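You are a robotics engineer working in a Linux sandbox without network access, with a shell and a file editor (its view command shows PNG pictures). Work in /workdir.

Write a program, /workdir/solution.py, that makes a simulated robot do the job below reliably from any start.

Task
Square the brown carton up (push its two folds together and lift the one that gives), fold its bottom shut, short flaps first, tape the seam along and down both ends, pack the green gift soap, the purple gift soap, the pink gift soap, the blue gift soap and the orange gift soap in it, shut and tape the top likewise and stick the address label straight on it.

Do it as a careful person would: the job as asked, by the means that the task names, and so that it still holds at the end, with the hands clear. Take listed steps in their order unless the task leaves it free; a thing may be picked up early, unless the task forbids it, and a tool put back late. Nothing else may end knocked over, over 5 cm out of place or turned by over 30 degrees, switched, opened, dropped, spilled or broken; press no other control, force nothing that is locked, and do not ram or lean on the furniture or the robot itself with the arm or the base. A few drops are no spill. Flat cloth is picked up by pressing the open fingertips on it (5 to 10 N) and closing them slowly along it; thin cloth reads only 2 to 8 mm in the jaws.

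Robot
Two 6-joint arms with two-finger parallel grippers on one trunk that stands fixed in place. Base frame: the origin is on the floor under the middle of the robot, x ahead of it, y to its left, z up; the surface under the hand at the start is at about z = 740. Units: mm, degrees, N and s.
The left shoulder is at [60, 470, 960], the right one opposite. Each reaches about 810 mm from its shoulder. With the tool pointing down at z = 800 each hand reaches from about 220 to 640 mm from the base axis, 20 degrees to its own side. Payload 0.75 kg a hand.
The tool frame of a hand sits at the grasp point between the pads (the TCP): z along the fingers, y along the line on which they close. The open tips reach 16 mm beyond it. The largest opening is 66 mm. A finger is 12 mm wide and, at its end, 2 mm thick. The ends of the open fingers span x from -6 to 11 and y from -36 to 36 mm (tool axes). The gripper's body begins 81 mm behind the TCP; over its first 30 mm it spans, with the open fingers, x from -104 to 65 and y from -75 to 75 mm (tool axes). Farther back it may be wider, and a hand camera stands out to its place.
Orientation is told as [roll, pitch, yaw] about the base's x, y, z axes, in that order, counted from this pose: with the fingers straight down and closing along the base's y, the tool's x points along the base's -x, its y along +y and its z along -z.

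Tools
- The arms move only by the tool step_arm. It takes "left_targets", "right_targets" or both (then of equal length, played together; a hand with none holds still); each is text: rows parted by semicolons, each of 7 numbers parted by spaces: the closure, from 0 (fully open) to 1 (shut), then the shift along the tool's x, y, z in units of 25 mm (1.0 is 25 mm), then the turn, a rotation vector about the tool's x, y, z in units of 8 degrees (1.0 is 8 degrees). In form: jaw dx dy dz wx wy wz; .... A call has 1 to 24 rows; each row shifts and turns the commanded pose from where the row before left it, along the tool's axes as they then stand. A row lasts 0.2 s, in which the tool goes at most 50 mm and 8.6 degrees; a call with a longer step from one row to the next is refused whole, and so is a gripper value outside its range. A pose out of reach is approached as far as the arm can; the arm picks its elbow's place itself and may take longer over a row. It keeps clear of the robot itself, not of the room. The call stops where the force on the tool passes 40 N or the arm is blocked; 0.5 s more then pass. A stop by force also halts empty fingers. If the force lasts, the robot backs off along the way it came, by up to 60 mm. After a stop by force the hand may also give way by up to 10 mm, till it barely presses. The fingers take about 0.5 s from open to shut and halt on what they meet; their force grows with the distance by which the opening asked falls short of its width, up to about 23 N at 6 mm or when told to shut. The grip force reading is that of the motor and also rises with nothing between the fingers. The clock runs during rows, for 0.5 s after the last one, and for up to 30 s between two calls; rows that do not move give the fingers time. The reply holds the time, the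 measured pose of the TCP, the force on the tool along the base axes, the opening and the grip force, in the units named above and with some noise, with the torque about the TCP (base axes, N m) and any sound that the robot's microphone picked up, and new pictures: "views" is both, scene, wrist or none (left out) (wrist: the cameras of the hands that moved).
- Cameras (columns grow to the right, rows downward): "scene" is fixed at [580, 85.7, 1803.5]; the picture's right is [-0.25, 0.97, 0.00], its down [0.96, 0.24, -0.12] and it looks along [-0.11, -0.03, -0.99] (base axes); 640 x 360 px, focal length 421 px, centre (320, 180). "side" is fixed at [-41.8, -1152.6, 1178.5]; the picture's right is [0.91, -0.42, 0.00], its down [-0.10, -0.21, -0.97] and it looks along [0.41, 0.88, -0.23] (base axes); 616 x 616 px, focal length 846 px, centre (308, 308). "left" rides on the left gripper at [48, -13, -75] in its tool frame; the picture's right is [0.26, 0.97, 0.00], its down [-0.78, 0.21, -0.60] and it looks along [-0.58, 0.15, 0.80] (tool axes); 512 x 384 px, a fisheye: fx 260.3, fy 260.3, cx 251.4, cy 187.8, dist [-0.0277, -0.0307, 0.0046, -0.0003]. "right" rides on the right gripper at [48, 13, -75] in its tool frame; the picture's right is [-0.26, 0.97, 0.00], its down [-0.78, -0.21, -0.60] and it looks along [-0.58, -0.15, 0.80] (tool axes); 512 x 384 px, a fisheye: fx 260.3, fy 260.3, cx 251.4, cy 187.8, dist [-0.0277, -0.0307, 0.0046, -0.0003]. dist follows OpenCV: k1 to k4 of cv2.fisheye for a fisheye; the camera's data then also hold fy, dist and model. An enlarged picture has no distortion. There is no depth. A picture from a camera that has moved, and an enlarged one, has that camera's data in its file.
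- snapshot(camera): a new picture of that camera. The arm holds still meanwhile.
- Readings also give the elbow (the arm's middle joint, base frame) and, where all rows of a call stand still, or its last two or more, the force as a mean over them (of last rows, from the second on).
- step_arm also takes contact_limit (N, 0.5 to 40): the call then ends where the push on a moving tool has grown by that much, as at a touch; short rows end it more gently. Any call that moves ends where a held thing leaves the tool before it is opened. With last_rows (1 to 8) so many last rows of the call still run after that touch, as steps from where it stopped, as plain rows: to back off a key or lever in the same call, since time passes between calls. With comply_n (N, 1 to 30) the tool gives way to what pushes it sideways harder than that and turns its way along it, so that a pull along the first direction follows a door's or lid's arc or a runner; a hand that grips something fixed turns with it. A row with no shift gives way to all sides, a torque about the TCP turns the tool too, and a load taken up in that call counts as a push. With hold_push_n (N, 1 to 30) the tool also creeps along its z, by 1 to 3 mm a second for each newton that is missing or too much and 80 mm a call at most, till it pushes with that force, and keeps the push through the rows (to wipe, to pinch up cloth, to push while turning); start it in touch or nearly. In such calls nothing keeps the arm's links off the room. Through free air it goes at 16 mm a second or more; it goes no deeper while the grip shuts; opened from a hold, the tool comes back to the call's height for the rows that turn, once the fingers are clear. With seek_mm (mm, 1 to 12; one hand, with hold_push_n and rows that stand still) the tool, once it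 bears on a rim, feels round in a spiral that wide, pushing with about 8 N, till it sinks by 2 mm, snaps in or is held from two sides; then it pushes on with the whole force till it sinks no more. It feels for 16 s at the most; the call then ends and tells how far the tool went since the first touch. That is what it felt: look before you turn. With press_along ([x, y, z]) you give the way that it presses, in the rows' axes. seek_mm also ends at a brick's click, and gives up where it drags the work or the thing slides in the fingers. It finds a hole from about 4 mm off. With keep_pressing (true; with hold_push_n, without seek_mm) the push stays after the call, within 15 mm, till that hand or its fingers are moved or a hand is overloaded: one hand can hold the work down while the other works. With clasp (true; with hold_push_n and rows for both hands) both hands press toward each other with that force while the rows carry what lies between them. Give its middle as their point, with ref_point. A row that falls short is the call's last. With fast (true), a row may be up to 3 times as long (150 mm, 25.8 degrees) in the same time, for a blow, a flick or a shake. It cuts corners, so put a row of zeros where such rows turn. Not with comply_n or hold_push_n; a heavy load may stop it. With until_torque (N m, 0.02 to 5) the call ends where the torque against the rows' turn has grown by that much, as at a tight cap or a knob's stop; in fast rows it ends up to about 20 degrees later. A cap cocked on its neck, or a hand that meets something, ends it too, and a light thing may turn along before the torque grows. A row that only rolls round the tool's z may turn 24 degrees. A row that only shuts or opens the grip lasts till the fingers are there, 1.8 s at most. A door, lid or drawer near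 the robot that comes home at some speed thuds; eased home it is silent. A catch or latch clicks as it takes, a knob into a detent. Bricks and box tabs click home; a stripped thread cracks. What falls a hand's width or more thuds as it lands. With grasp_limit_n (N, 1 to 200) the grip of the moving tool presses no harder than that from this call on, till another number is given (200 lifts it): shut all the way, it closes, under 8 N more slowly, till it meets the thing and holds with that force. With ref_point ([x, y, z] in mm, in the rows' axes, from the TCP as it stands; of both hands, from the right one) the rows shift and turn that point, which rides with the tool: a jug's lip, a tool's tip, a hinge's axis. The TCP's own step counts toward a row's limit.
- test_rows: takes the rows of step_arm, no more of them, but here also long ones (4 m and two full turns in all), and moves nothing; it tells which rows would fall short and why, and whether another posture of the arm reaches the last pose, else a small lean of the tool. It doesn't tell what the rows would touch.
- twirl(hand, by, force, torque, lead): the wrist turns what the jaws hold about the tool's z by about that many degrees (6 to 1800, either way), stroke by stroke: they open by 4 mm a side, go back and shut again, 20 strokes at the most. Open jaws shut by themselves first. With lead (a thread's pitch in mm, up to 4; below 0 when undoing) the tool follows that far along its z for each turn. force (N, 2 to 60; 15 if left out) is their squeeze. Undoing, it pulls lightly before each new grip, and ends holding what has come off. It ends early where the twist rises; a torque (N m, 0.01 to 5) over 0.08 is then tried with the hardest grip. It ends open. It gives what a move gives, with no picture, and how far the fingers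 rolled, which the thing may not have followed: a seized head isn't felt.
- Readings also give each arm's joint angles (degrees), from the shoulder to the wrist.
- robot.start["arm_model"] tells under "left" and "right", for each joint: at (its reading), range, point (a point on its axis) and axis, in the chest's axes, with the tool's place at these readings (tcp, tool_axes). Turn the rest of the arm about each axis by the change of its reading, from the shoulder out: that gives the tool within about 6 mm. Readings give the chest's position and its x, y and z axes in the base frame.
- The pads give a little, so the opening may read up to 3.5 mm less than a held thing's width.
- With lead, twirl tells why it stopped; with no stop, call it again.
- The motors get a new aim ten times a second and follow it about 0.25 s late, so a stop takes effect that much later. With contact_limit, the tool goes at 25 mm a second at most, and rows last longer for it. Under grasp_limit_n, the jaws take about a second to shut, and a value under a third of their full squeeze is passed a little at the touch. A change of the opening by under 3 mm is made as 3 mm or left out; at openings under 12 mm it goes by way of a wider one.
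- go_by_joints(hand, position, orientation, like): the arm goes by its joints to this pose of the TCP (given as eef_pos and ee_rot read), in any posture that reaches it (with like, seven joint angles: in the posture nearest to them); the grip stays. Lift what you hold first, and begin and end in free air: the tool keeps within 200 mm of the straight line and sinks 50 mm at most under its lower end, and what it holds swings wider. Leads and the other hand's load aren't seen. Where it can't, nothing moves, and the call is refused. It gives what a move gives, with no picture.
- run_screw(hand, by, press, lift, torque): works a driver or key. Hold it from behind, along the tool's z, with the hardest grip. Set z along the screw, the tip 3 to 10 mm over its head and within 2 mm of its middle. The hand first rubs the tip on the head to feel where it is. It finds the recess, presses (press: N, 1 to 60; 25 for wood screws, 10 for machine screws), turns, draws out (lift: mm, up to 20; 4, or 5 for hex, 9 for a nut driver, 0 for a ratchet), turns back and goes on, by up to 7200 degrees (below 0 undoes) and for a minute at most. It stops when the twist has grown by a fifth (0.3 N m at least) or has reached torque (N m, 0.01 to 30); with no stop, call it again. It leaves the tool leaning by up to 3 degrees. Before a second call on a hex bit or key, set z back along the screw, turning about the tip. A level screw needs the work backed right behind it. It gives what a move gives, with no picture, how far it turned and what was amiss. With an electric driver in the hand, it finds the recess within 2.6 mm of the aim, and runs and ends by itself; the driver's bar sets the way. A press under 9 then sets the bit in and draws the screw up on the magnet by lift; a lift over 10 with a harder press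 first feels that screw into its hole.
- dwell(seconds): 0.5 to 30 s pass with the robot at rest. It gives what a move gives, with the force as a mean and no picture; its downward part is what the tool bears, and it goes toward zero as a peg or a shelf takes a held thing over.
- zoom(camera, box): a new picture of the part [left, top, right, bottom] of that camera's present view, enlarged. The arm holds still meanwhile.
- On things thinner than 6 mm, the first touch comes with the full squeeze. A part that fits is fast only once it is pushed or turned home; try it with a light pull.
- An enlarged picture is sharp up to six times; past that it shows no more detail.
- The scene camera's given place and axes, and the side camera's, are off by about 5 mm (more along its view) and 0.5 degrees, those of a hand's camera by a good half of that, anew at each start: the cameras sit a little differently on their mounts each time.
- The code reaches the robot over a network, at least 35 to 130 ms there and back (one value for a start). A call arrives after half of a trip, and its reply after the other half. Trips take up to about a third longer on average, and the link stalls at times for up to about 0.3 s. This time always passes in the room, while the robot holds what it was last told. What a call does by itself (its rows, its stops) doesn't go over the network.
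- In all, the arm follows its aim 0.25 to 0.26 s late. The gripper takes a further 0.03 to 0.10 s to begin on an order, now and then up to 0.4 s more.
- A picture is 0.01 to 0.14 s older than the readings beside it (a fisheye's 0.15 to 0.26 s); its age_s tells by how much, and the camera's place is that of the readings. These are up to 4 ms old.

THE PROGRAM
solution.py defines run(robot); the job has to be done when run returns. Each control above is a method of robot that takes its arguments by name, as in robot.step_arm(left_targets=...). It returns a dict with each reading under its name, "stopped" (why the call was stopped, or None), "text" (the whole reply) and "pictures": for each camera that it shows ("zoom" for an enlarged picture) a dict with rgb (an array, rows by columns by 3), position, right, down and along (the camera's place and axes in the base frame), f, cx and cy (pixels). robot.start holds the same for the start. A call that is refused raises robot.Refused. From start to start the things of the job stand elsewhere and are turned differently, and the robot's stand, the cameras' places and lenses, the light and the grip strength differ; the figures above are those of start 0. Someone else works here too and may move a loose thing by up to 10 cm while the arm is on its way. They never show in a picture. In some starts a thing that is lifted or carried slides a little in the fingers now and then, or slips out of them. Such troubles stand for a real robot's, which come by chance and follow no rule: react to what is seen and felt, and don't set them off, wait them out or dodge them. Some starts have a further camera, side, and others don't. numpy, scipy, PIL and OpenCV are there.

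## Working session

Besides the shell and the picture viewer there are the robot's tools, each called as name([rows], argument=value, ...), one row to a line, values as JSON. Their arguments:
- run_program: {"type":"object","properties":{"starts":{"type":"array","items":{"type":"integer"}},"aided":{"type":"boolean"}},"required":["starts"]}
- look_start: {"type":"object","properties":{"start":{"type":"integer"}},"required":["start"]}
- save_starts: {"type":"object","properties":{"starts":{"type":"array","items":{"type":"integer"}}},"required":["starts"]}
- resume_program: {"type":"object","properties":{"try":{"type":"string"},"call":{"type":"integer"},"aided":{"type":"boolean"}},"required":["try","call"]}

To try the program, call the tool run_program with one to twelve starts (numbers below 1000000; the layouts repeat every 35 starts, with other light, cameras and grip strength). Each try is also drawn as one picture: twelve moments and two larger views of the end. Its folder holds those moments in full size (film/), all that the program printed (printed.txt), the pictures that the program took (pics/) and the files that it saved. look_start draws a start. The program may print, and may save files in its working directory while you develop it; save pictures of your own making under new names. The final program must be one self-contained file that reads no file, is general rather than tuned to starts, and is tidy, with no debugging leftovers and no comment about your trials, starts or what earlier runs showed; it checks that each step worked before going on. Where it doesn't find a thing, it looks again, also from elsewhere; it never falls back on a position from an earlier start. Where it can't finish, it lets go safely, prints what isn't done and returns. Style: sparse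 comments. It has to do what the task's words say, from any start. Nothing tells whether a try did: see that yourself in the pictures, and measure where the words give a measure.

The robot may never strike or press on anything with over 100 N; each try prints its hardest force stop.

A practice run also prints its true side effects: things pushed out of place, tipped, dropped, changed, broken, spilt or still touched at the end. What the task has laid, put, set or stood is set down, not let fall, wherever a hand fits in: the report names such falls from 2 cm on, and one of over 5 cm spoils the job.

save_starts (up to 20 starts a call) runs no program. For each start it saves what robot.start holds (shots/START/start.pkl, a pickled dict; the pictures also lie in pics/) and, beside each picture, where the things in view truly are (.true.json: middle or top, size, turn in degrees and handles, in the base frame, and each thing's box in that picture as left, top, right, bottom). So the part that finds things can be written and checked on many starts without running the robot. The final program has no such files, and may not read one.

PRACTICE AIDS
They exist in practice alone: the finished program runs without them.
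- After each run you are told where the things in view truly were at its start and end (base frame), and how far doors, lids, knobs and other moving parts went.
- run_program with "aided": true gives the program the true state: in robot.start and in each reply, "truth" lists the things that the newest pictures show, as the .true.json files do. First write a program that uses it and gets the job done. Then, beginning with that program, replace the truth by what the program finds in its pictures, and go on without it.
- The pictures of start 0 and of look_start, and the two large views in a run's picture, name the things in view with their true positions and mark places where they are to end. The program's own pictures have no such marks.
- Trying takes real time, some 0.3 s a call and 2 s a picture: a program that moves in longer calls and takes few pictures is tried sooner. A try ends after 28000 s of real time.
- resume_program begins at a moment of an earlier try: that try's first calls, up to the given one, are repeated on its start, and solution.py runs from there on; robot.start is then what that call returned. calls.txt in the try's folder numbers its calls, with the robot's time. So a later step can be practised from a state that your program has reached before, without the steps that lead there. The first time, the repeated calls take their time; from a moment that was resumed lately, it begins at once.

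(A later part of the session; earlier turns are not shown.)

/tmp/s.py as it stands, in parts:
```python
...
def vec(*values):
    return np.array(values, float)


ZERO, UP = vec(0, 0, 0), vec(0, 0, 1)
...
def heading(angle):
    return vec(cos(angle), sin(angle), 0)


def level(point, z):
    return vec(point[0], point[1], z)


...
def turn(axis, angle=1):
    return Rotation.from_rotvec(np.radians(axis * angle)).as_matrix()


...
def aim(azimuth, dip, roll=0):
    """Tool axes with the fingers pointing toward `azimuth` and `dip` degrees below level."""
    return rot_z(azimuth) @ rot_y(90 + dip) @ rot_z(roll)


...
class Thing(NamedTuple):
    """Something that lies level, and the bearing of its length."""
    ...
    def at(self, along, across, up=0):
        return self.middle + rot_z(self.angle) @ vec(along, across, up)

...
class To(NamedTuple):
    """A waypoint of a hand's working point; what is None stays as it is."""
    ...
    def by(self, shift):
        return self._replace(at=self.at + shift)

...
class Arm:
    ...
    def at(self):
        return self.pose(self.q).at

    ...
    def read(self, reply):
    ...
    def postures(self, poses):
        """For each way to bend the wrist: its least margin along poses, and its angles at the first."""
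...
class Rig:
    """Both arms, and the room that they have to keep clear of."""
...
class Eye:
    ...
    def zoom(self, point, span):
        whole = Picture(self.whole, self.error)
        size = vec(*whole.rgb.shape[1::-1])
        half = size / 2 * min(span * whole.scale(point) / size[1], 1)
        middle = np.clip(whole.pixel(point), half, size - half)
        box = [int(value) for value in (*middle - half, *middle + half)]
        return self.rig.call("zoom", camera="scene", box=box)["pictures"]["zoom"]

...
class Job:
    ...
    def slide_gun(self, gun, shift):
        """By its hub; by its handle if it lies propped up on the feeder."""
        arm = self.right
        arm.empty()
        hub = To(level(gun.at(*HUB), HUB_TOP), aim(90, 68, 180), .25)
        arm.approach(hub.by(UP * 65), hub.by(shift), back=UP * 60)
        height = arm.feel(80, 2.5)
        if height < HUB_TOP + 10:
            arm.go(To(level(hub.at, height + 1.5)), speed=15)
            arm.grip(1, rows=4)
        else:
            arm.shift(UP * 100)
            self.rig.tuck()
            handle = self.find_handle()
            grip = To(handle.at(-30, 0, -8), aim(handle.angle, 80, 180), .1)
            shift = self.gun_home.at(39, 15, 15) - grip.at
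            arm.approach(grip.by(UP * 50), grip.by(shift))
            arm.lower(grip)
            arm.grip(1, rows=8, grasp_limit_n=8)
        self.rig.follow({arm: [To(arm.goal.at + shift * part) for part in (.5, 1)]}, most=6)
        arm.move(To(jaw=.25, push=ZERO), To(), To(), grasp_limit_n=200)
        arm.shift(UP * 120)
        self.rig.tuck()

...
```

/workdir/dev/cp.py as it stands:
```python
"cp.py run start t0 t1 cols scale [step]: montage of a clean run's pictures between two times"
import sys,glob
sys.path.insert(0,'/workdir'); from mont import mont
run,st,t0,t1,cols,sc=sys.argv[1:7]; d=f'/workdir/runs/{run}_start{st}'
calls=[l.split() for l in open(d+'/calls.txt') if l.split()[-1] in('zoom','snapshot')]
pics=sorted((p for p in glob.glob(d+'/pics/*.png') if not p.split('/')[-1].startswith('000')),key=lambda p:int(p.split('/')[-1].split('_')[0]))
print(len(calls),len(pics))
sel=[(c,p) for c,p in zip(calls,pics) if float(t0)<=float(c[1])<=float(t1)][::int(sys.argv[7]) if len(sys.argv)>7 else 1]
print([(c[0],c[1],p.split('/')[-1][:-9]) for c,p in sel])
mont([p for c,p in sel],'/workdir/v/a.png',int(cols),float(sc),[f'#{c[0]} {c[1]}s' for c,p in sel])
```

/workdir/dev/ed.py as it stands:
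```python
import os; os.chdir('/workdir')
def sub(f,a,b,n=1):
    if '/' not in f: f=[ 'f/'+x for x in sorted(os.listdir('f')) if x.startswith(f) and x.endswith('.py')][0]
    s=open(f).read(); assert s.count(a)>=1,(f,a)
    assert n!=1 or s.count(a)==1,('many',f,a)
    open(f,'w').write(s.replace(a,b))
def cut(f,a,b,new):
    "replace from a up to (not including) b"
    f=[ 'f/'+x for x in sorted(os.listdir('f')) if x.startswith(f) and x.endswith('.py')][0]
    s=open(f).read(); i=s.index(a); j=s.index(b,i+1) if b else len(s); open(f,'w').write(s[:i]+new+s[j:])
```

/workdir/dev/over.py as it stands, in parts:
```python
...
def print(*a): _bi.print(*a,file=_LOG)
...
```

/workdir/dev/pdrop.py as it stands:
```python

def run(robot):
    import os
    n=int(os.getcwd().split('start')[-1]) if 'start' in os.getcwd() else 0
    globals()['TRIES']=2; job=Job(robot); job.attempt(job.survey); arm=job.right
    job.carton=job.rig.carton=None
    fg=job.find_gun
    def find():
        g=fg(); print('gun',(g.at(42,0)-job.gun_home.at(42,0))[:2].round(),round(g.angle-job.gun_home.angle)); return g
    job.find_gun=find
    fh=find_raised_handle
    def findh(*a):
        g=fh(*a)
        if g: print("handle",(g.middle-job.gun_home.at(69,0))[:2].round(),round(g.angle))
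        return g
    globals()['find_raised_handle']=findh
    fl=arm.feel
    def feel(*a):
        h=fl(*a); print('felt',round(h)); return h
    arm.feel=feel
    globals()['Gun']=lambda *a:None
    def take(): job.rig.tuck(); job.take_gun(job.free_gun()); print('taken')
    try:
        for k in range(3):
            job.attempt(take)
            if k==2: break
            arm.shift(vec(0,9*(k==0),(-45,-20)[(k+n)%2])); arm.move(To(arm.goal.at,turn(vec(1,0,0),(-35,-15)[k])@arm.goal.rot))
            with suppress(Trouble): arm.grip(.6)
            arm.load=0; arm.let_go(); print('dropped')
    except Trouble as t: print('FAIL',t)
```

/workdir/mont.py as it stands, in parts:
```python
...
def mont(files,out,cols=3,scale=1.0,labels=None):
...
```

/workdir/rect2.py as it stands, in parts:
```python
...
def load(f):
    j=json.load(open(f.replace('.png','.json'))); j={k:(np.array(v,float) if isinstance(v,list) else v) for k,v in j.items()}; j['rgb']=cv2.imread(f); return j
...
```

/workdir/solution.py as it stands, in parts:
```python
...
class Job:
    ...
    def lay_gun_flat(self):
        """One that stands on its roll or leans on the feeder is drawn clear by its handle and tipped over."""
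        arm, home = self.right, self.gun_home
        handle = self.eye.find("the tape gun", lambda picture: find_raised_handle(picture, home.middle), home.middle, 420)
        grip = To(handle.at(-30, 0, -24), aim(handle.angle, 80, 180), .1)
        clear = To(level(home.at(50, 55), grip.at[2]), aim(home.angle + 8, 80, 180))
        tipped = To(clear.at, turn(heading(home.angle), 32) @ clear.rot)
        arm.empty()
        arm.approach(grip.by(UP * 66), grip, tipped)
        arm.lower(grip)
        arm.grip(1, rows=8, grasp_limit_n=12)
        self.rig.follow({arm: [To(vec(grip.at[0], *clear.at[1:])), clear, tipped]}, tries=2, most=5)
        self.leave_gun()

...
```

```bash
cd /workdir; python3 - <<'E'
import glob,sys
sys.path.insert(0,'/workdir'); from mont import mont
ps=[];ls=[]
for s in (202,205,207,206,200):
    p=sorted(glob.glob(f'runs/159_start{s}/pics/*zoom.png'),key=lambda p:int(p.split('/')[-1].split('_')[0]))
    ps+=[p[-5],p[-1]]; ls+=[str(s)]*2
mont(ps,'v/a.png',4,.7,ls)
E
sed -n 1,130p f/b_arm.py
```

```text
# -------------------------------------------------------------------------------------------- arms

JOINT_RANGE = np.array([[-175, 175], [-104, 70], [2, 178], [-175, 175], [-105, 126], [-175, 175]], float)
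STIFFNESS = vec(77, 477, 409, 18, 67, 19)           # N m / rad
SAG = vec(0, .11, .1, .6, .35, 0)                   # degrees / N m
STICTION = vec(.13, .29, .2, .18, .24, .13)         # degrees
STICTION_LOADED = vec(0, .055, .045, 0, 0, 0)       # degrees / N m
UPPER_ARM, FOREARM, HAND = vec(60, 0, 300), 300, 199.7
REACH = 558                                         # shoulder to wrist; farther out the joints bind
TIP = vec(0, 0, 16)
HAND_OUTLINE = np.array([(x, side * y, z) for side in (-1, 1) for x, y, z in (
    (0, 36, 16), (25, 75, -73), (-25, 75, -73), (25, 75, -98), (-25, 75, -98), (65, 25, -70),
    (-110, 25, -96), (-110, 25, -138), (-45, 35, -200), *((36, 35, -back) for back in range(125, 201, 15)))], float)
CLUTTER_TOP = 850


class Row(NamedTuple):
    """Joint angles that are wanted, and those that must be ordered to get them from soft joints."""
    wanted: np.ndarray
    ordered: np.ndarray
    jaw: float
    push: np.ndarray
    slack: np.ndarray


def margin(q):
    return np.minimum(q - JOINT_RANGE[:, 0], JOINT_RANGE[:, 1] - q).min()


class Arm:
    def __init__(self, rig, name):
        self.rig, self.name = rig, name
        self.side = 1 if name == "right" else -1
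        self.shoulder = vec(60, -470 * self.side, 960)
        self.zero = np.zeros(6)     # how far the joints truly stand from their readings
        self.bias = np.zeros(6)
        self.busy = False
        self.empty()
        self.read(rig.robot.start)
        self.rest(0)

    def empty(self):
        self.tip, self.load, self.held = TIP, 0, np.zeros((0, 3))

    def pose(self, q):
        tcp, rot, _ = self.forward(q)
        return To(tcp + rot @ self.tip, rot, self.row.jaw, self.row.push)

    @property
    def at(self):
        return self.pose(self.q).at

    @property
    def rot(self):
        return self.pose(self.q).rot

    @property
    def goal(self):
        return self.pose(self.row.wanted)

    @property
    def lag(self):
        return self.goal.at - self.at

    def read(self, reply):
        rot = Rotation.from_euler("xyz", reply[self.name + "_ee_rot"], True).as_matrix() @ FINGERS_DOWN
        self.gap, self.force = reply[self.name + "_finger_gap"], reply[self.name + "_force"]
        self.q = np.delete(vec(*reply[self.name + "_joint angles"]), 2)
        for q in self.inverse(To(reply[self.name + "_eef_pos"] + rot @ self.tip, rot)):
            finer = wrap(q + self.zero)
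            if abs(finer[4]) > 8 and np.abs(finer - self.q).max() < 5:
                self.q = finer

    def rest(self, jaw):
        self.row, self.synced = Row(self.q, self.q, jaw, ZERO, np.zeros(6)), False

    def forward(self, q):
        """The TCP, the tool's axes, and a point and an axis for each joint."""
        s, q = self.side, q + self.zero
        waist = rot_z(s * q[0])
        forearm = waist @ rot_y(q[1] + q[2])
        rolled = forearm @ rot_z(s * q[3])
        rot = rolled @ rot_y(q[4]) @ rot_z(s * q[5])
        shoulder = self.shoulder
        elbow = shoulder + waist @ rot_y(q[1]) @ UPPER_ARM
        wrist = elbow + FOREARM * forearm[:, 2]
        points = np.array([shoulder, shoulder, elbow, wrist, wrist, wrist])
        axes = np.array([s * UP, waist[:, 1], waist[:, 1], s * forearm[:, 2], rolled[:, 1], s * rot[:, 2]])
        return wrist + HAND * rot[:, 2], rot, (points, axes)

    def wrist(self, pose):
        return pose.at - pose.rot @ (self.tip + HAND * UP) - self.shoulder

    def eased(self, pose):
        """The pose, with the hand leant back about its working point as far as the arm's reach asks."""
        wrist, point = self.wrist(pose), pose.at - self.shoulder
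        if norm(wrist) <= REACH:
            return pose
        hand, distance = norm(point - wrist), norm(point)
        lean = (acos(unit(point - wrist) @ unit(point))
                - acos((hand ** 2 + distance ** 2 - REACH ** 2) / (2 * hand * distance)))
        return pose._replace(rot=turn(unit(np.cross(wrist, point)), -min(lean, 35)) @ pose.rot)

    def inverse(self, pose):
        """The joint angles for a pose, with the wrist bent either way."""
        wrist, upper, crank = self.wrist(pose), norm(UPPER_ARM), atan(UPPER_ARM[0], UPPER_ARM[2])
        span = norm(wrist)
        if span > upper + FOREARM - 1:
            return []
        waist = bearing(wrist)
        lean = acos(wrist[2] / span) - acos((upper ** 2 + span ** 2 - FOREARM ** 2) / (2 * upper * span))
        bend = acos((span ** 2 - upper ** 2 - FOREARM ** 2) / (2 * upper * FOREARM))
        w = (rot_z(waist) @ rot_y(lean + bend)).T @ pose.rot
        return [wrap(vec(self.side * waist, lean - crank, bend + crank, self.side * atan(s * w[1, 2], s * w[0, 2]),
                         s * acos(w[2, 2]), self.side * atan(s * w[2, 1], -s * w[2, 0])) - self.zero) for s in (1, -1)]

    def track(self, poses, q):
        """Joint angles along poses, going on from q without regard to the joints' ranges."""
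        path = []
        for pose in poses:
            steps = [wrap(other - q) for other in self.inverse(self.eased(pose))]
            if not steps:
                raise Trouble(f"the {self.name} hand cannot reach {pose.at.round()}")
            q = q + min(steps, key=lambda step: np.abs(step).max())
            path.append(q)

    def postures(self, poses):
        """For each way to bend the wrist: its least margin along poses, and its angles at the first."""
        poses = [pose.pushing(ZERO) for pose in poses]
```

View /workdir/v/a.png

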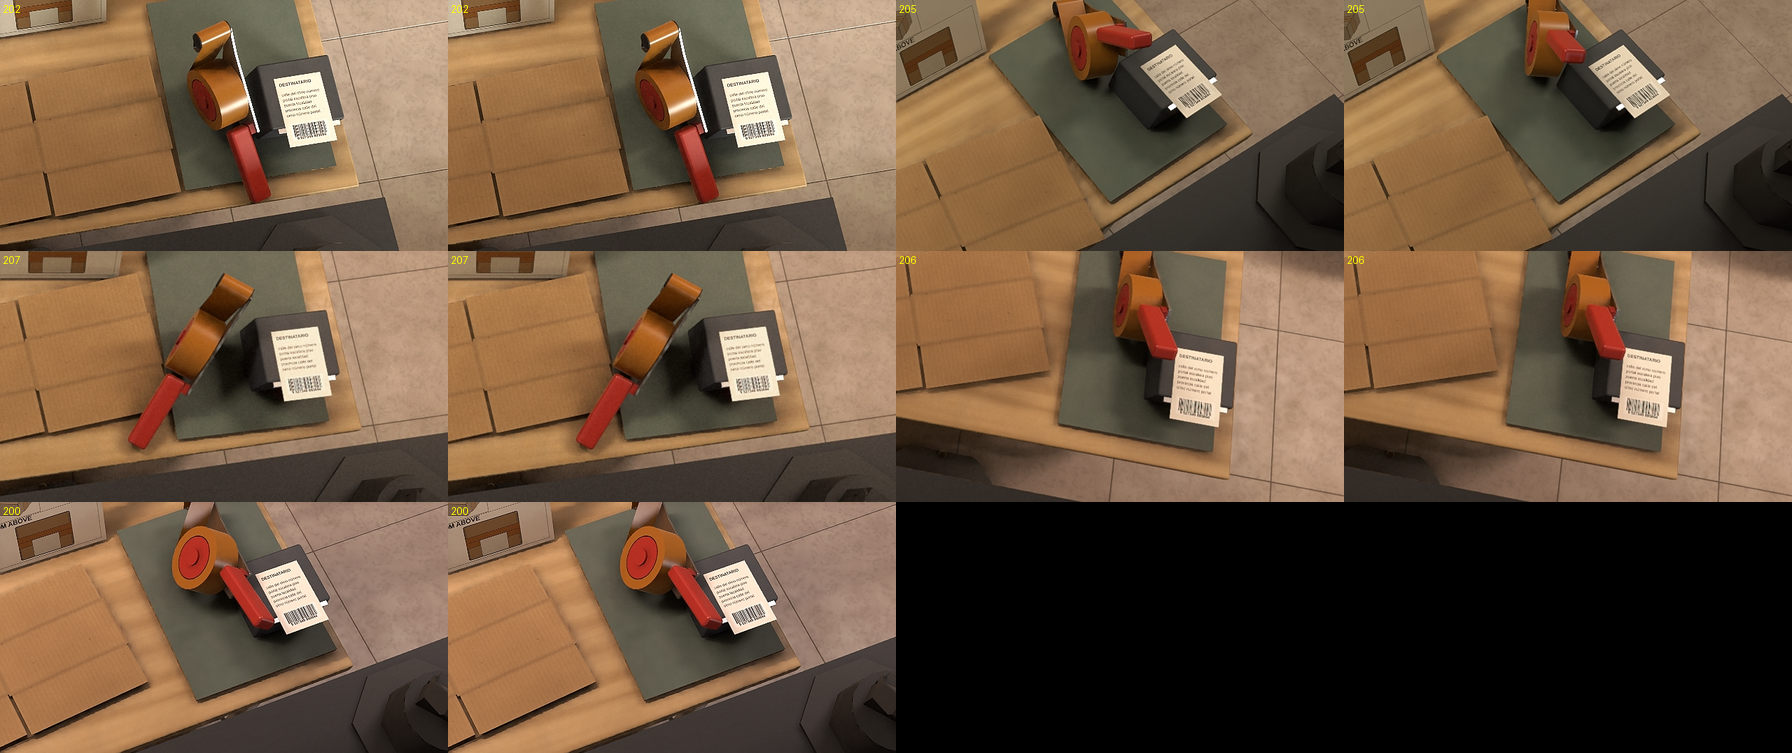

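```bash
cd /workdir/dev; python3 - <<'E'
from ed import *
sub('g','aim(handle.angle, 80, 180)','aim(handle.angle, 78)')
sub('g','aim(home.angle + 8, 80, 180)','aim(home.angle + 8, 78)')
s=open('dev/pdrop.py').read().replace("(-35,-15)[k]","(-35,-8)[k] if n in(202,207,200) else (-10,-5)[k]")
open('dev/pdrop.py','w').write(s)
E
cd /workdir; cat f/*.py > /tmp/s.py; python3 - <<'E'
import pickle,glob,types
exec(open('/tmp/s.py').read())
r=types.SimpleNamespace(start=pickle.load(open(sorted(glob.glob('shots/*/start.pkl'))[0],'rb')))
rig=Rig(r); arm=rig.right
for hx,hy,dx,dy,an in((335,-417,-71,-2,0),(322,-295,-64,86,-42),(385,-258,60,-24,20),(385,-258,-141,50,-50),(335,-277,27,-43,1)):
    home=Thing(vec(hx,hy,778),0); handle=Thing(vec(hx+69+dx,hy+dy,810),an)
    grip = To(handle.at(-30, 0, -24), aim(handle.angle, 78), .1)
    clear = To(level(home.at(50, 55), grip.at[2]), aim(home.angle + 8, 78))
    tipped = To(clear.at, turn(heading(home.angle), 32) @ clear.rot)
    print([(round(m),q.round()) for m,q in arm.postures([grip.by(UP*136),grip,tipped])])
E
cat f/*.py dev/pdrop.py > solution.py
```

```text
[(27, array([ 14., -24., 139.,  -4.,  54.,  16.])), (-75, array([  14.,  -24.,  139.,  176.,  -54., -164.]))]
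[(23, array([ 56.,   8., 105., -13.,  69., 103.])), (-91, array([ 56.,   8., 105., 167., -69., -77.]))]
[(42, array([23., 15., 95., -1., 58.,  3.])), (-75, array([  23.,   15.,   95.,  179.,  -58., -177.]))]
[(29, array([ 57.,   8., 104., -12.,  71., 112.])), (-75, array([ 57.,   8., 104., 168., -71., -68.]))]
[(39, array([ 27.,  -0., 115.,  -6.,  54.,  29.])), (-88, array([  27.,   -0.,  115.,  174.,  -54., -151.]))]
```

run_program(starts=[202,205,207,206,200], aided=true)

```text
start 202: the program ran to its end; ended at 394 s after 280 calls; force stops 0; side effects: none; picture: runs/160_start202/film.png
truly, at the start (base frame, mm): brown carton middle [356.0, -56.0, 742.0], turned -88.0 degrees; green gift soap middle [308.0, 305.0, 764.0], turned -93.0 degrees; brown carton inside top [317.0, -57.0, 818.0], turned -88.0 degrees; purple gift soap middle [296.0, 196.0, 764.0], turned -100.0 degrees; pink gift soap middle [393.0, 296.0, 764.0], turned -98.0 degrees; blue gift soap middle [380.0, 186.0, 764.0], turned -91.0 degrees; orange gift soap middle [471.0, 231.0, 764.0], turned -94.0 degrees; address label middle [335.0, -521.0, 824.0], turned -90.0 degrees; brown carton back wall middle [361.0, -205.0, 751.0], turned to 178.0 degrees (shut 90.0, open 0.0); brown carton left wall middle [355.0, -21.0, 748.0], turned to 2.0 degrees (shut 90.0, open 0.0); brown carton front bottom flap middle [273.0, -58.0, 742.0], turned to 0.0 degrees (shut 90.0, open 0.0); brown carton left bottom flap middle [275.0, -23.0, 748.0], turned to 0.0 degrees (shut 90.0, open 0.0); brown carton back bottom flap middle [278.0, -208.0, 751.0], turned to 0.0 degrees (shut 90.0, open 0.0); soap board middle [386.0, 241.0, 744.0], turned -96.0 degrees; brown carton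 front top flap middle [440.0, -53.0, 742.0], turned to 0.0 degrees (shut 90.0, open 0.0); brown carton left top flap middle [435.0, -18.0, 748.0], turned to 0.0 degrees (shut 90.0, open 0.0)
truly, at the end (base frame, mm): brown carton middle [366.0, -46.0, 742.0], turned -92.0 degrees; green gift soap middle [308.0, 305.0, 764.0], turned -93.0 degrees; brown carton inside top [326.0, -44.0, 818.0], turned -92.0 degrees; purple gift soap middle [296.0, 196.0, 764.0], turned -100.0 degrees; pink gift soap middle [393.0, 296.0, 764.0], turned -98.0 degrees; blue gift soap middle [380.0, 186.0, 764.0], turned -91.0 degrees; orange gift soap middle [471.0, 231.0, 764.0], turned -94.0 degrees; address label middle [335.0, -521.0, 824.0], turned -90.0 degrees; red tape gun middle [427.0, -382.0, 778.0], turned -31.0 degrees; label feeder middle [361.0, -521.0, 786.0], turned -90.0 degrees; tape board middle [415.0, -455.0, 744.0], turned -90.0 degrees; brown carton right top flap middle [439.0, -233.0, 745.0], turned to 0.4 degrees (shut 90.0, open 0.0); brown carton right wall middle [360.0, -231.0, 744.0], turned to 2.0 degrees (shut 90.0, open 0.0); brown carton back top flap middle [445.0, -198.0, 751.0], turned to -0.2 degrees (shut 90.0, open 0.0); brown carton back wall middle [361.0, -195.0, 751.0], turned to 178.0 degrees (shut 90.0, open 0.0); brown carton right bottom flap middle [280.0, -228.0, 744.0], turned to 0.1 degrees (shut 90.0, open 0.0)
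truly, parts that move: brown carton back wall turns from 90 (shut) to 0 (open) degrees: 178 at the start, 178 to 178 on the way, 178 at the end; brown carton left wall turns from 90 (shut) to 0 (open) degrees: 2 at the start, 2 to 2 on the way, 2 at the end; brown carton front bottom flap turns from 90 (shut) to 0 (open) degrees: 0 at the start, 0 to 0.1 on the way, 0.1 at the end; brown carton left bottom flap turns from 90 (shut) to 0 (open) degrees: 0 at the start, 0 to 0 on the way, 0 at the end; brown carton back bottom flap turns from 90 (shut) to 0 (open) degrees: 0 at the start, 0 to 0.3 on the way, 0.3 at the end; brown carton front top flap turns from 90 (shut) to 0 (open) degrees: 0 at the start, 0 to 0.2 on the way, 0.2 at the end; brown carton left top flap turns from 90 (shut) to 0 (open) degrees: 0 at the start, 0 to 0.2 on the way, 0.2 at the end; brown carton back top flap turns from 90 (shut) to 0 (open) degrees: 0 at the start, -0.2 to 0 on the way, -0.2 at the end
gun [ 0. -0.] 0
taken
dropped
handle [ 69. -46.] 7
Trying again: something is in the right hand's way
handle [-79.  12.] -23
gun [-6. 32.] -32
felt 805
gun [-2.  8.] -31
taken
dropped
gun [-26.  37.] -32
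felt 831
handle [-35.  32.] -37
Trying again: stopped in row 5 (right hand): the held thing left the tool; the commanded pose is now the measured one
gun [ 1. 43.] -30
felt 805
FAIL stopped in row 2 (right hand): the held thing left the tool; the commanded pose is now the measured one

start 205: the program ran to its end; ended at 218 s after 139 calls; force stops 2, the hardest at 48 N; side effects: none; picture: runs/160_start205/film.png
truly, at the start (base frame, mm): brown carton middle [351.0, 55.0, 742.0], turned -100.0 degrees; green gift soap middle [346.0, 420.0, 764.0], turned -103.0 degrees; brown carton inside top [312.0, 62.0, 818.0], turned -100.0 degrees; purple gift soap middle [316.0, 314.0, 764.0], turned -110.0 degrees; pink gift soap middle [428.0, 397.0, 764.0], turned -108.0 degrees; blue gift soap middle [397.0, 291.0, 764.0], turned -101.0 degrees; orange gift soap middle [494.0, 321.0, 764.0], turned -104.0 degrees; address label middle [329.0, -418.0, 824.0], turned -88.0 degrees; brown carton front bottom flap middle [268.0, 70.0, 742.0], turned to 0.0 degrees (shut 90.0, open 0.0); brown carton left bottom flap middle [278.0, 104.0, 748.0], turned to 0.0 degrees (shut 90.0, open 0.0); brown carton left wall middle [357.0, 90.0, 748.0], turned to 2.0 degrees (shut 90.0, open 0.0); brown carton back bottom flap middle [242.0, -78.0, 751.0], turned to 0.0 degrees (shut 90.0, open 0.0); brown carton back wall middle [325.0, -92.0, 751.0], turned to 178.0 degrees (shut 90.0, open 0.0); brown carton front top flap middle [433.0, 41.0, 742.0], turned to 0.0 degrees (shut 90.0, open 0.0); brown carton left top flap middle [436.0, 76.0, 748.0], turned to 0.0 degrees (shut 90.0, open 0.0); brown carton back top flap middle [408.0, -107.0, 751.0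], turned to 0.0 degrees (shut 90.0, open 0.0)
truly, at the end (base frame, mm): brown carton middle [346.0, 60.0, 742.0], turned -98.0 degrees; green gift soap middle [346.0, 420.0, 764.0], turned -103.0 degrees; brown carton inside top [307.0, 66.0, 819.0], turned -98.0 degrees; purple gift soap middle [316.0, 314.0, 764.0], turned -110.0 degrees; pink gift soap middle [428.0, 397.0, 764.0], turned -108.0 degrees; blue gift soap middle [397.0, 291.0, 764.0], turned -101.0 degrees; orange gift soap middle [494.0, 321.0, 764.0], turned -104.0 degrees; address label middle [330.0, -418.0, 824.0], turned -88.0 degrees; red tape gun middle [430.0, -243.0, 798.0], turned 19.0 degrees; label feeder middle [356.0, -417.0, 786.0], turned -88.0 degrees; tape board middle [408.0, -350.0, 744.0], turned -88.0 degrees; brown carton right top flap middle [401.0, -133.0, 744.0], turned to -0.0 degrees (shut 90.0, open 0.0); brown carton right wall middle [322.0, -123.0, 744.0], turned to 2.0 degrees (shut 90.0, open 0.0); brown carton back top flap middle [410.0, -99.0, 751.0], turned to 0.1 degrees (shut 90.0, open 0.0); brown carton back wall middle [327.0, -88.0, 751.0], turned to 178.0 degrees (shut 90.0, open 0.0); brown carton right bottom flap middle [243.0, -112.0, 744.0], turned to -0.0 degrees (shut 90.0, open 0.0)
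truly, parts that move: brown carton front bottom flap turns from 90 (shut) to 0 (open) degrees: 0 at the start, 0 to 0 on the way, -0 at the end; brown carton left bottom flap turns from 90 (shut) to 0 (open) degrees: 0 at the start, 0 to 0 on the way, 0 at the end; brown carton left wall turns from 90 (shut) to 0 (open) degrees: 2 at the start, 2 to 2 on the way, 2 at the end; brown carton back bottom flap turns from 90 (shut) to 0 (open) degrees: 0 at the start, 0 to 0 on the way, 0 at the end; brown carton back wall turns from 90 (shut) to 0 (open) degrees: 178 at the start, 178 to 178 on the way, 178 at the end; brown carton front top flap turns from 90 (shut) to 0 (open) degrees: 0 at the start, 0 to 0 on the way, -0 at the end; brown carton left top flap turns from 90 (shut) to 0 (open) degrees: 0 at the start, 0 to 0 on the way, 0 at the end; brown carton back top flap turns from 90 (shut) to 0 (open) degrees: 0 at the start, 0 to 0.1 on the way, 0.1 at the end
gun [-0.  0.] 0
taken
dropped
handle [-121.   83.] -14
Trying again: stopped in row 5 (right hand): the force on the tool passed its limit at 40 N (the readings are from after the stop); the commanded pose is now the measured one
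handle [17. 48.] 0
FAIL stopped in row 5 (right hand): the force on the tool passed its limit at 48 N (the readings are from after the stop); the commanded pose is now the measured one

start 207: the program ran to its end; ended at 352 s after 243 calls; force stops 1, the hardest at 45 N; side effects: tape gun is still touched; picture: runs/160_start207/film.png
truly, at the start (base frame, mm): brown carton middle [394.0, 62.0, 742.0], turned -86.0 degrees; green gift soap middle [302.0, 261.0, 764.0], turned -6.0 degrees; brown carton inside top [354.0, 59.0, 818.0], turned -86.0 degrees; purple gift soap middle [411.0, 245.0, 764.0], turned -13.0 degrees; pink gift soap middle [315.0, 345.0, 764.0], turned -11.0 degrees; blue gift soap middle [423.0, 329.0, 764.0], turned -4.0 degrees; orange gift soap middle [382.0, 421.0, 764.0], turned -7.0 degrees; address label middle [319.0, -400.0, 824.0], turned -91.0 degrees; brown carton front bottom flap middle [310.0, 56.0, 742.0], turned to 0.0 degrees (shut 90.0, open 0.0); brown carton left bottom flap middle [311.0, 91.0, 748.0], turned to 0.0 degrees (shut 90.0, open 0.0); brown carton back bottom flap middle [322.0, -94.0, 751.0], turned to 0.0 degrees (shut 90.0, open 0.0); brown carton left wall middle [391.0, 97.0, 748.0], turned to 2.0 degrees (shut 90.0, open 0.0); brown carton back wall middle [405.0, -87.0, 751.0], turned to 178.0 degrees (shut 90.0, open 0.0); soap board middle [369.0, 337.0, 744.0], turned -9.0 degrees; brown carton left top flap middle [471.0, 103.0, 748.0], turned to 0.0 degrees (shut 90.0, open 0.0); brown carton front top flap middle [477.0, 69.0, 742.0], turned to 0.0 degrees (shut 90.0, open 0.0)
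truly, at the end (base frame, mm): brown carton middle [394.0, 62.0, 742.0], turned -86.0 degrees; green gift soap middle [302.0, 261.0, 764.0], turned -6.0 degrees; brown carton inside top [354.0, 59.0, 818.0], turned -86.0 degrees; purple gift soap middle [411.0, 245.0, 764.0], turned -13.0 degrees; pink gift soap middle [315.0, 345.0, 764.0], turned -11.0 degrees; blue gift soap middle [423.0, 329.0, 764.0], turned -4.0 degrees; orange gift soap middle [382.0, 421.0, 764.0], turned -7.0 degrees; address label middle [319.0, -400.0, 824.0], turned -91.0 degrees; red tape gun middle [453.0, -300.0, 950.0], turned -21.0 degrees; label feeder middle [345.0, -400.0, 786.0], turned -91.0 degrees; tape board middle [400.0, -336.0, 744.0], turned -91.0 degrees; brown carton right wall middle [408.0, -123.0, 744.0], turned to 2.0 degrees (shut 90.0, open 0.0); brown carton right top flap middle [488.0, -116.0, 744.0], turned to -0.0 degrees (shut 90.0, open 0.0); brown carton back wall middle [405.0, -87.0, 751.0], turned to 178.0 degrees (shut 90.0, open 0.0); brown carton back bottom flap middle [322.0, -94.0, 751.0], turned to 0.0 degrees (shut 90.0, open 0.0); brown carton back top flap middle [489.0, -81.0, 751.0], turned to -0.0 degrees (shut 90.0, open 0.0)
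truly, parts that move: brown carton front bottom flap turns from 90 (shut) to 0 (open) degrees: 0 at the start, 0 to 0 on the way, 0 at the end; brown carton left bottom flap turns from 90 (shut) to 0 (open) degrees: 0 at the start, 0 to 0 on the way, 0 at the end; brown carton back bottom flap turns from 90 (shut) to 0 (open) degrees: 0 at the start, 0 to 0 on the way, 0 at the end; brown carton left wall turns from 90 (shut) to 0 (open) degrees: 2 at the start, 2 to 2 on the way, 2 at the end; brown carton back wall turns from 90 (shut) to 0 (open) degrees: 178 at the start, 178 to 178 on the way, 178 at the end; brown carton left top flap turns from 90 (shut) to 0 (open) degrees: 0 at the start, 0 to 0 on the way, 0 at the end; brown carton front top flap turns from 90 (shut) to 0 (open) degrees: 0 at the start, 0 to 0 on the way, 0 at the end; brown carton back top flap turns from 90 (shut) to 0 (open) degrees: -0 at the start, -0 to -0 on the way, -0 at the end
gun [ 0. -0.] 0
taken
dropped
handle [-93.  25.] -17
Trying again: stopped in row 5 (right hand): the force on the tool passed its limit at 45 N (the readings are from after the stop); the commanded pose is now the measured one
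gun [  0. -25.] -6
felt 805
gun [-0. -0.] -5
taken
dropped
gun [-62.  12.] -16
felt 805
gun [ 5. -2.] -14
taken

start 206: the program ran to its end; ended at 360 s after 265 calls; force stops 0; side effects: tape gun is still touched; picture: runs/160_start206/film.png
truly, at the start (base frame, mm): brown carton middle [412.0, 133.0, 742.0], turned -71.0 degrees; green gift soap middle [567.0, 324.0, 764.0], turned 6.0 degrees; brown carton inside top [375.0, 120.0, 818.0], turned -71.0 degrees; purple gift soap middle [677.0, 330.0, 764.0], turned -1.0 degrees; pink gift soap middle [562.0, 409.0, 764.0], turned 1.0 degrees; blue gift soap middle [672.0, 415.0, 764.0], turned 8.0 degrees; orange gift soap middle [612.0, 497.0, 764.0], turned 5.0 degrees; address label middle [385.0, -371.0, 824.0], turned -90.0 degrees; brown carton back bottom flap middle [381.0, -36.0, 751.0], turned to 0.0 degrees (shut 90.0, open 0.0); brown carton right bottom flap middle [397.0, -68.0, 744.0], turned to -0.0 degrees (shut 90.0, open 0.0); brown carton back wall middle [461.0, -9.0, 751.0], turned to 178.0 degrees (shut 90.0, open 0.0); brown carton right wall middle [472.0, -42.0, 744.0], turned to 2.0 degrees (shut 90.0, open 0.0); brown carton front bottom flap middle [333.0, 106.0, 742.0], turned to 0.0 degrees (shut 90.0, open 0.0); brown carton left bottom flap middle [325.0, 141.0, 748.0], turned to 0.0 degrees (shut 90.0, open 0.0); brown carton left wall middle [401.0, 167.0, 748.0], turned to 2.0 degrees (shut 90.0, open 0.0); brown carton back top flap middle [540.0, 19.0, 751.0], turned to 0.0 degrees (shut 90.0, open 0.0)
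truly, at the end (base frame, mm): brown carton middle [412.0, 133.0, 742.0], turned -71.0 degrees; green gift soap middle [567.0, 324.0, 764.0], turned 6.0 degrees; brown carton inside top [375.0, 120.0, 818.0], turned -71.0 degrees; purple gift soap middle [677.0, 330.0, 764.0], turned -1.0 degrees; pink gift soap middle [562.0, 409.0, 764.0], turned 1.0 degrees; blue gift soap middle [672.0, 415.0, 764.0], turned 8.0 degrees; orange gift soap middle [612.0, 497.0, 764.0], turned 5.0 degrees; address label middle [385.0, -371.0, 824.0], turned -90.0 degrees; red tape gun middle [508.0, -253.0, 953.0], turned -9.0 degrees; label feeder middle [411.0, -371.0, 786.0], turned -90.0 degrees; tape board middle [465.0, -305.0, 744.0], turned -90.0 degrees; brown carton right bottom flap middle [397.0, -68.0, 744.0], turned to -0.0 degrees (shut 90.0, open 0.0); brown carton right wall middle [472.0, -42.0, 744.0], turned to 2.0 degrees (shut 90.0, open 0.0); brown carton back bottom flap middle [381.0, -36.0, 751.0], turned to 0.0 degrees (shut 90.0, open 0.0); brown carton back wall middle [461.0, -9.0, 751.0], turned to 178.0 degrees (shut 90.0, open 0.0); brown carton right top flap middle [548.0, -16.0, 744.0], turned to -0.0 degrees (shut 90.0, open 0.0)
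truly, parts that move: brown carton back bottom flap turns from 90 (shut) to 0 (open) degrees: 0 at the start, 0 to 0 on the way, 0 at the end; brown carton right bottom flap turns from 90 (shut) to 0 (open) degrees: -0 at the start, -0 to -0 on the way, -0 at the end; brown carton back wall turns from 90 (shut) to 0 (open) degrees: 178 at the start, 178 to 178 on the way, 178 at the end; brown carton right wall turns from 90 (shut) to 0 (open) degrees: 2 at the start, 2 to 2 on the way, 2 at the end; brown carton front bottom flap turns from 90 (shut) to 0 (open) degrees: 0 at the start, 0 to 0 on the way, 0 at the end; brown carton left bottom flap turns from 90 (shut) to 0 (open) degrees: 0 at the start, 0 to 0 on the way, 0 at the end; brown carton left wall turns from 90 (shut) to 0 (open) degrees: 2 at the start, 2 to 2 on the way, 2 at the end; brown carton back top flap turns from 90 (shut) to 0 (open) degrees: 0 at the start, 0 to 0 on the way, 0 at the end
gun [-0. -0.] 0
taken
dropped
gun [-90.  15.] -13
felt 804
gun [1. 2.] -12
taken
dropped
gun [-41.  -5.] -8
felt 804
Trying again: stopped in row 2 (right hand): the held thing left the tool; the commanded pose is now the measured one
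gun [-36.  -4.] -9
felt 804
gun [-4.  7.] -8
taken

start 200: the program ran to its end; ended at 290 s after 198 calls; force stops 0; side effects: tape gun is still touched; picture: runs/160_start200/film.png
truly, at the start (base frame, mm): brown carton middle [398.0, 137.0, 742.0], turned -85.0 degrees; green gift soap middle [392.0, 437.0, 764.0], turned -88.0 degrees; brown carton inside top [359.0, 134.0, 818.0], turned -85.0 degrees; purple gift soap middle [390.0, 327.0, 764.0], turned -95.0 degrees; pink gift soap middle [477.0, 436.0, 764.0], turned -93.0 degrees; blue gift soap middle [475.0, 326.0, 764.0], turned -86.0 degrees; orange gift soap middle [561.0, 379.0, 764.0], turned -89.0 degrees; address label middle [331.0, -388.0, 824.0], turned -90.0 degrees; brown carton back bottom flap middle [327.0, -19.0, 751.0], turned to 0.0 degrees (shut 90.0, open 0.0); brown carton right bottom flap middle [334.0, -54.0, 744.0], turned to -0.0 degrees (shut 90.0, open 0.0); brown carton front bottom flap middle [315.0, 130.0, 742.0], turned to 0.0 degrees (shut 90.0, open 0.0); brown carton back wall middle [411.0, -12.0, 751.0], turned to 178.0 degrees (shut 90.0, open 0.0); brown carton left bottom flap middle [316.0, 165.0, 748.0], turned to 0.0 degrees (shut 90.0, open 0.0); brown carton right wall middle [414.0, -48.0, 744.0], turned to 2.0 degrees (shut 90.0, open 0.0); brown carton left wall middle [395.0, 172.0, 748.0], turned to 2.0 degrees (shut 90.0, open 0.0); brown carton back top flap middle [494.0, -5.0, 751.0], turned to 0.0 degrees (shut 90.0, open 0.0)
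truly, at the end (base frame, mm): brown carton middle [398.0, 137.0, 742.0], turned -85.0 degrees; green gift soap middle [392.0, 437.0, 764.0], turned -88.0 degrees; brown carton inside top [359.0, 134.0, 818.0], turned -85.0 degrees; purple gift soap middle [390.0, 327.0, 764.0], turned -95.0 degrees; pink gift soap middle [477.0, 436.0, 764.0], turned -93.0 degrees; blue gift soap middle [475.0, 326.0, 764.0], turned -86.0 degrees; orange gift soap middle [561.0, 379.0, 764.0], turned -89.0 degrees; address label middle [331.0, -388.0, 824.0], turned -90.0 degrees; red tape gun middle [433.0, -280.0, 946.0], turned -15.0 degrees; label feeder middle [357.0, -388.0, 786.0], turned -90.0 degrees; tape board middle [411.0, -322.0, 744.0], turned -90.0 degrees; brown carton right bottom flap middle [334.0, -54.0, 744.0], turned to -0.0 degrees (shut 90.0, open 0.0); brown carton right wall middle [414.0, -48.0, 744.0], turned to 2.0 degrees (shut 90.0, open 0.0); brown carton back bottom flap middle [327.0, -19.0, 751.0], turned to 0.0 degrees (shut 90.0, open 0.0); brown carton back wall middle [411.0, -12.0, 751.0], turned to 178.0 degrees (shut 90.0, open 0.0); brown carton right top flap middle [493.0, -41.0, 744.0], turned to -0.0 degrees (shut 90.0, open 0.0)
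truly, parts that move: brown carton back bottom flap turns from 90 (shut) to 0 (open) degrees: 0 at the start, 0 to 0 on the way, 0 at the end; brown carton right bottom flap turns from 90 (shut) to 0 (open) degrees: -0 at the start, -0 to -0 on the way, -0 at the end; brown carton front bottom flap turns from 90 (shut) to 0 (open) degrees: 0 at the start, 0 to 0 on the way, 0 at the end; brown carton back wall turns from 90 (shut) to 0 (open) degrees: 178 at the start, 178 to 178 on the way, 178 at the end; brown carton left bottom flap turns from 90 (shut) to 0 (open) degrees: 0 at the start, 0 to 0 on the way, 0 at the end; brown carton right wall turns from 90 (shut) to 0 (open) degrees: 2 at the start, 2 to 2 on the way, 2 at the end; brown carton left wall turns from 90 (shut) to 0 (open) degrees: 2 at the start, 2 to 2 on the way, 2 at the end; brown carton back top flap turns from 90 (shut) to 0 (open) degrees: 0 at the start, 0 to 0 on the way, 0 at the end
gun [ 0. -0.] 0
taken
dropped
handle [-56.  -8.] -18
gun [11. 43.] -22
felt 804
gun [-0. 14.] -25
taken
dropped
gun [-21.   6.] -13
taken
```

```bash
cd /workdir; ls runs/160_start205 runs/160_start205/film; tail -75 runs/160_start205/calls.txt | awk '{printf "%s:%s:%s  ",$1,$2,$4} END{print ""}'; python3 dev/cp.py 160 205 125 220 4 0.7
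```

```text
runs/160_start205:
calls.txt
film
film.png
pics
printed.txt
solution.py

runs/160_start205/film:
00_0s.png
01_20s.png
02_33s.png
03_49s.png
04_69s.png
05_87s.png
06_101s.png
07_118s.png
08_140s.png
09_165s.png
10_184s.png
11_218s.png
65:108.2:step_arm  66:109.2:step_arm  67:110.1:step_arm  68:111.1:step_arm  69:111.9:step_arm  70:112.8:step_arm  71:113.8:step_arm  72:118.2:step_arm  73:121.2:step_arm  74:122.1:step_arm  75:123.7:step_arm  76:125.1:step_arm  77:126.0:step_arm  78:127.0:step_arm  79:129.2:step_arm  80:130.4:step_arm  81:132.4:step_arm  82:136.4:step_arm  83:136.4:zoom  84:136.5:zoom  85:140.3:step_arm  86:141.1:step_arm  87:141.1:zoom  88:144.5:step_arm  89:144.6:zoom  90:148.4:step_arm  91:149.8:step_arm  92:150.7:step_arm  93:151.7:step_arm  94:152.7:step_arm  95:153.6:step_arm  96:154.6:step_arm  97:155.6:step_arm  98:156.5:step_arm  99:157.5:step_arm  100:158.5:step_arm  101:159.4:step_arm  102:163.2:step_arm  103:164.9:step_arm  104:165.7:step_arm  105:168.5:step_arm  106:169.9:step_arm  107:171.7:step_arm  108:172.9:step_arm  109:174.1:step_arm  110:175.8:step_arm  111:176.6:go_by_joints  112:180.1:step_arm  113:180.2:zoom  114:180.2:zoom  115:184.4:step_arm  116:185.2:step_arm  117:185.3:zoom  118:188.7:step_arm  119:188.7:zoom  120:192.5:step_arm  121:193.9:step_arm  122:194.8:step_arm  123:195.8:step_arm  124:196.8:step_arm  125:197.8:step_arm  126:198.7:step_arm  127:199.7:step_arm  128:200.7:step_arm  129:201.7:step_arm  130:202.6:step_arm  131:203.6:step_arm  132:204.6:step_arm  133:208.3:step_arm  134:209.6:step_arm  135:211.1:step_arm  136:213.0:step_arm  137:214.2:step_arm  138:215.4:step_arm  139:217.5:step_arm  
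26 26
[('83', '136.4', '103'), ('84', '136.5', '104'), ('87', '141.1', '108'), ('89', '144.6', '110'), ('113', '180.2', '138'), ('114', '180.2', '139'), ('117', '185.3', '143'), ('119', '188.7', '145')]
```

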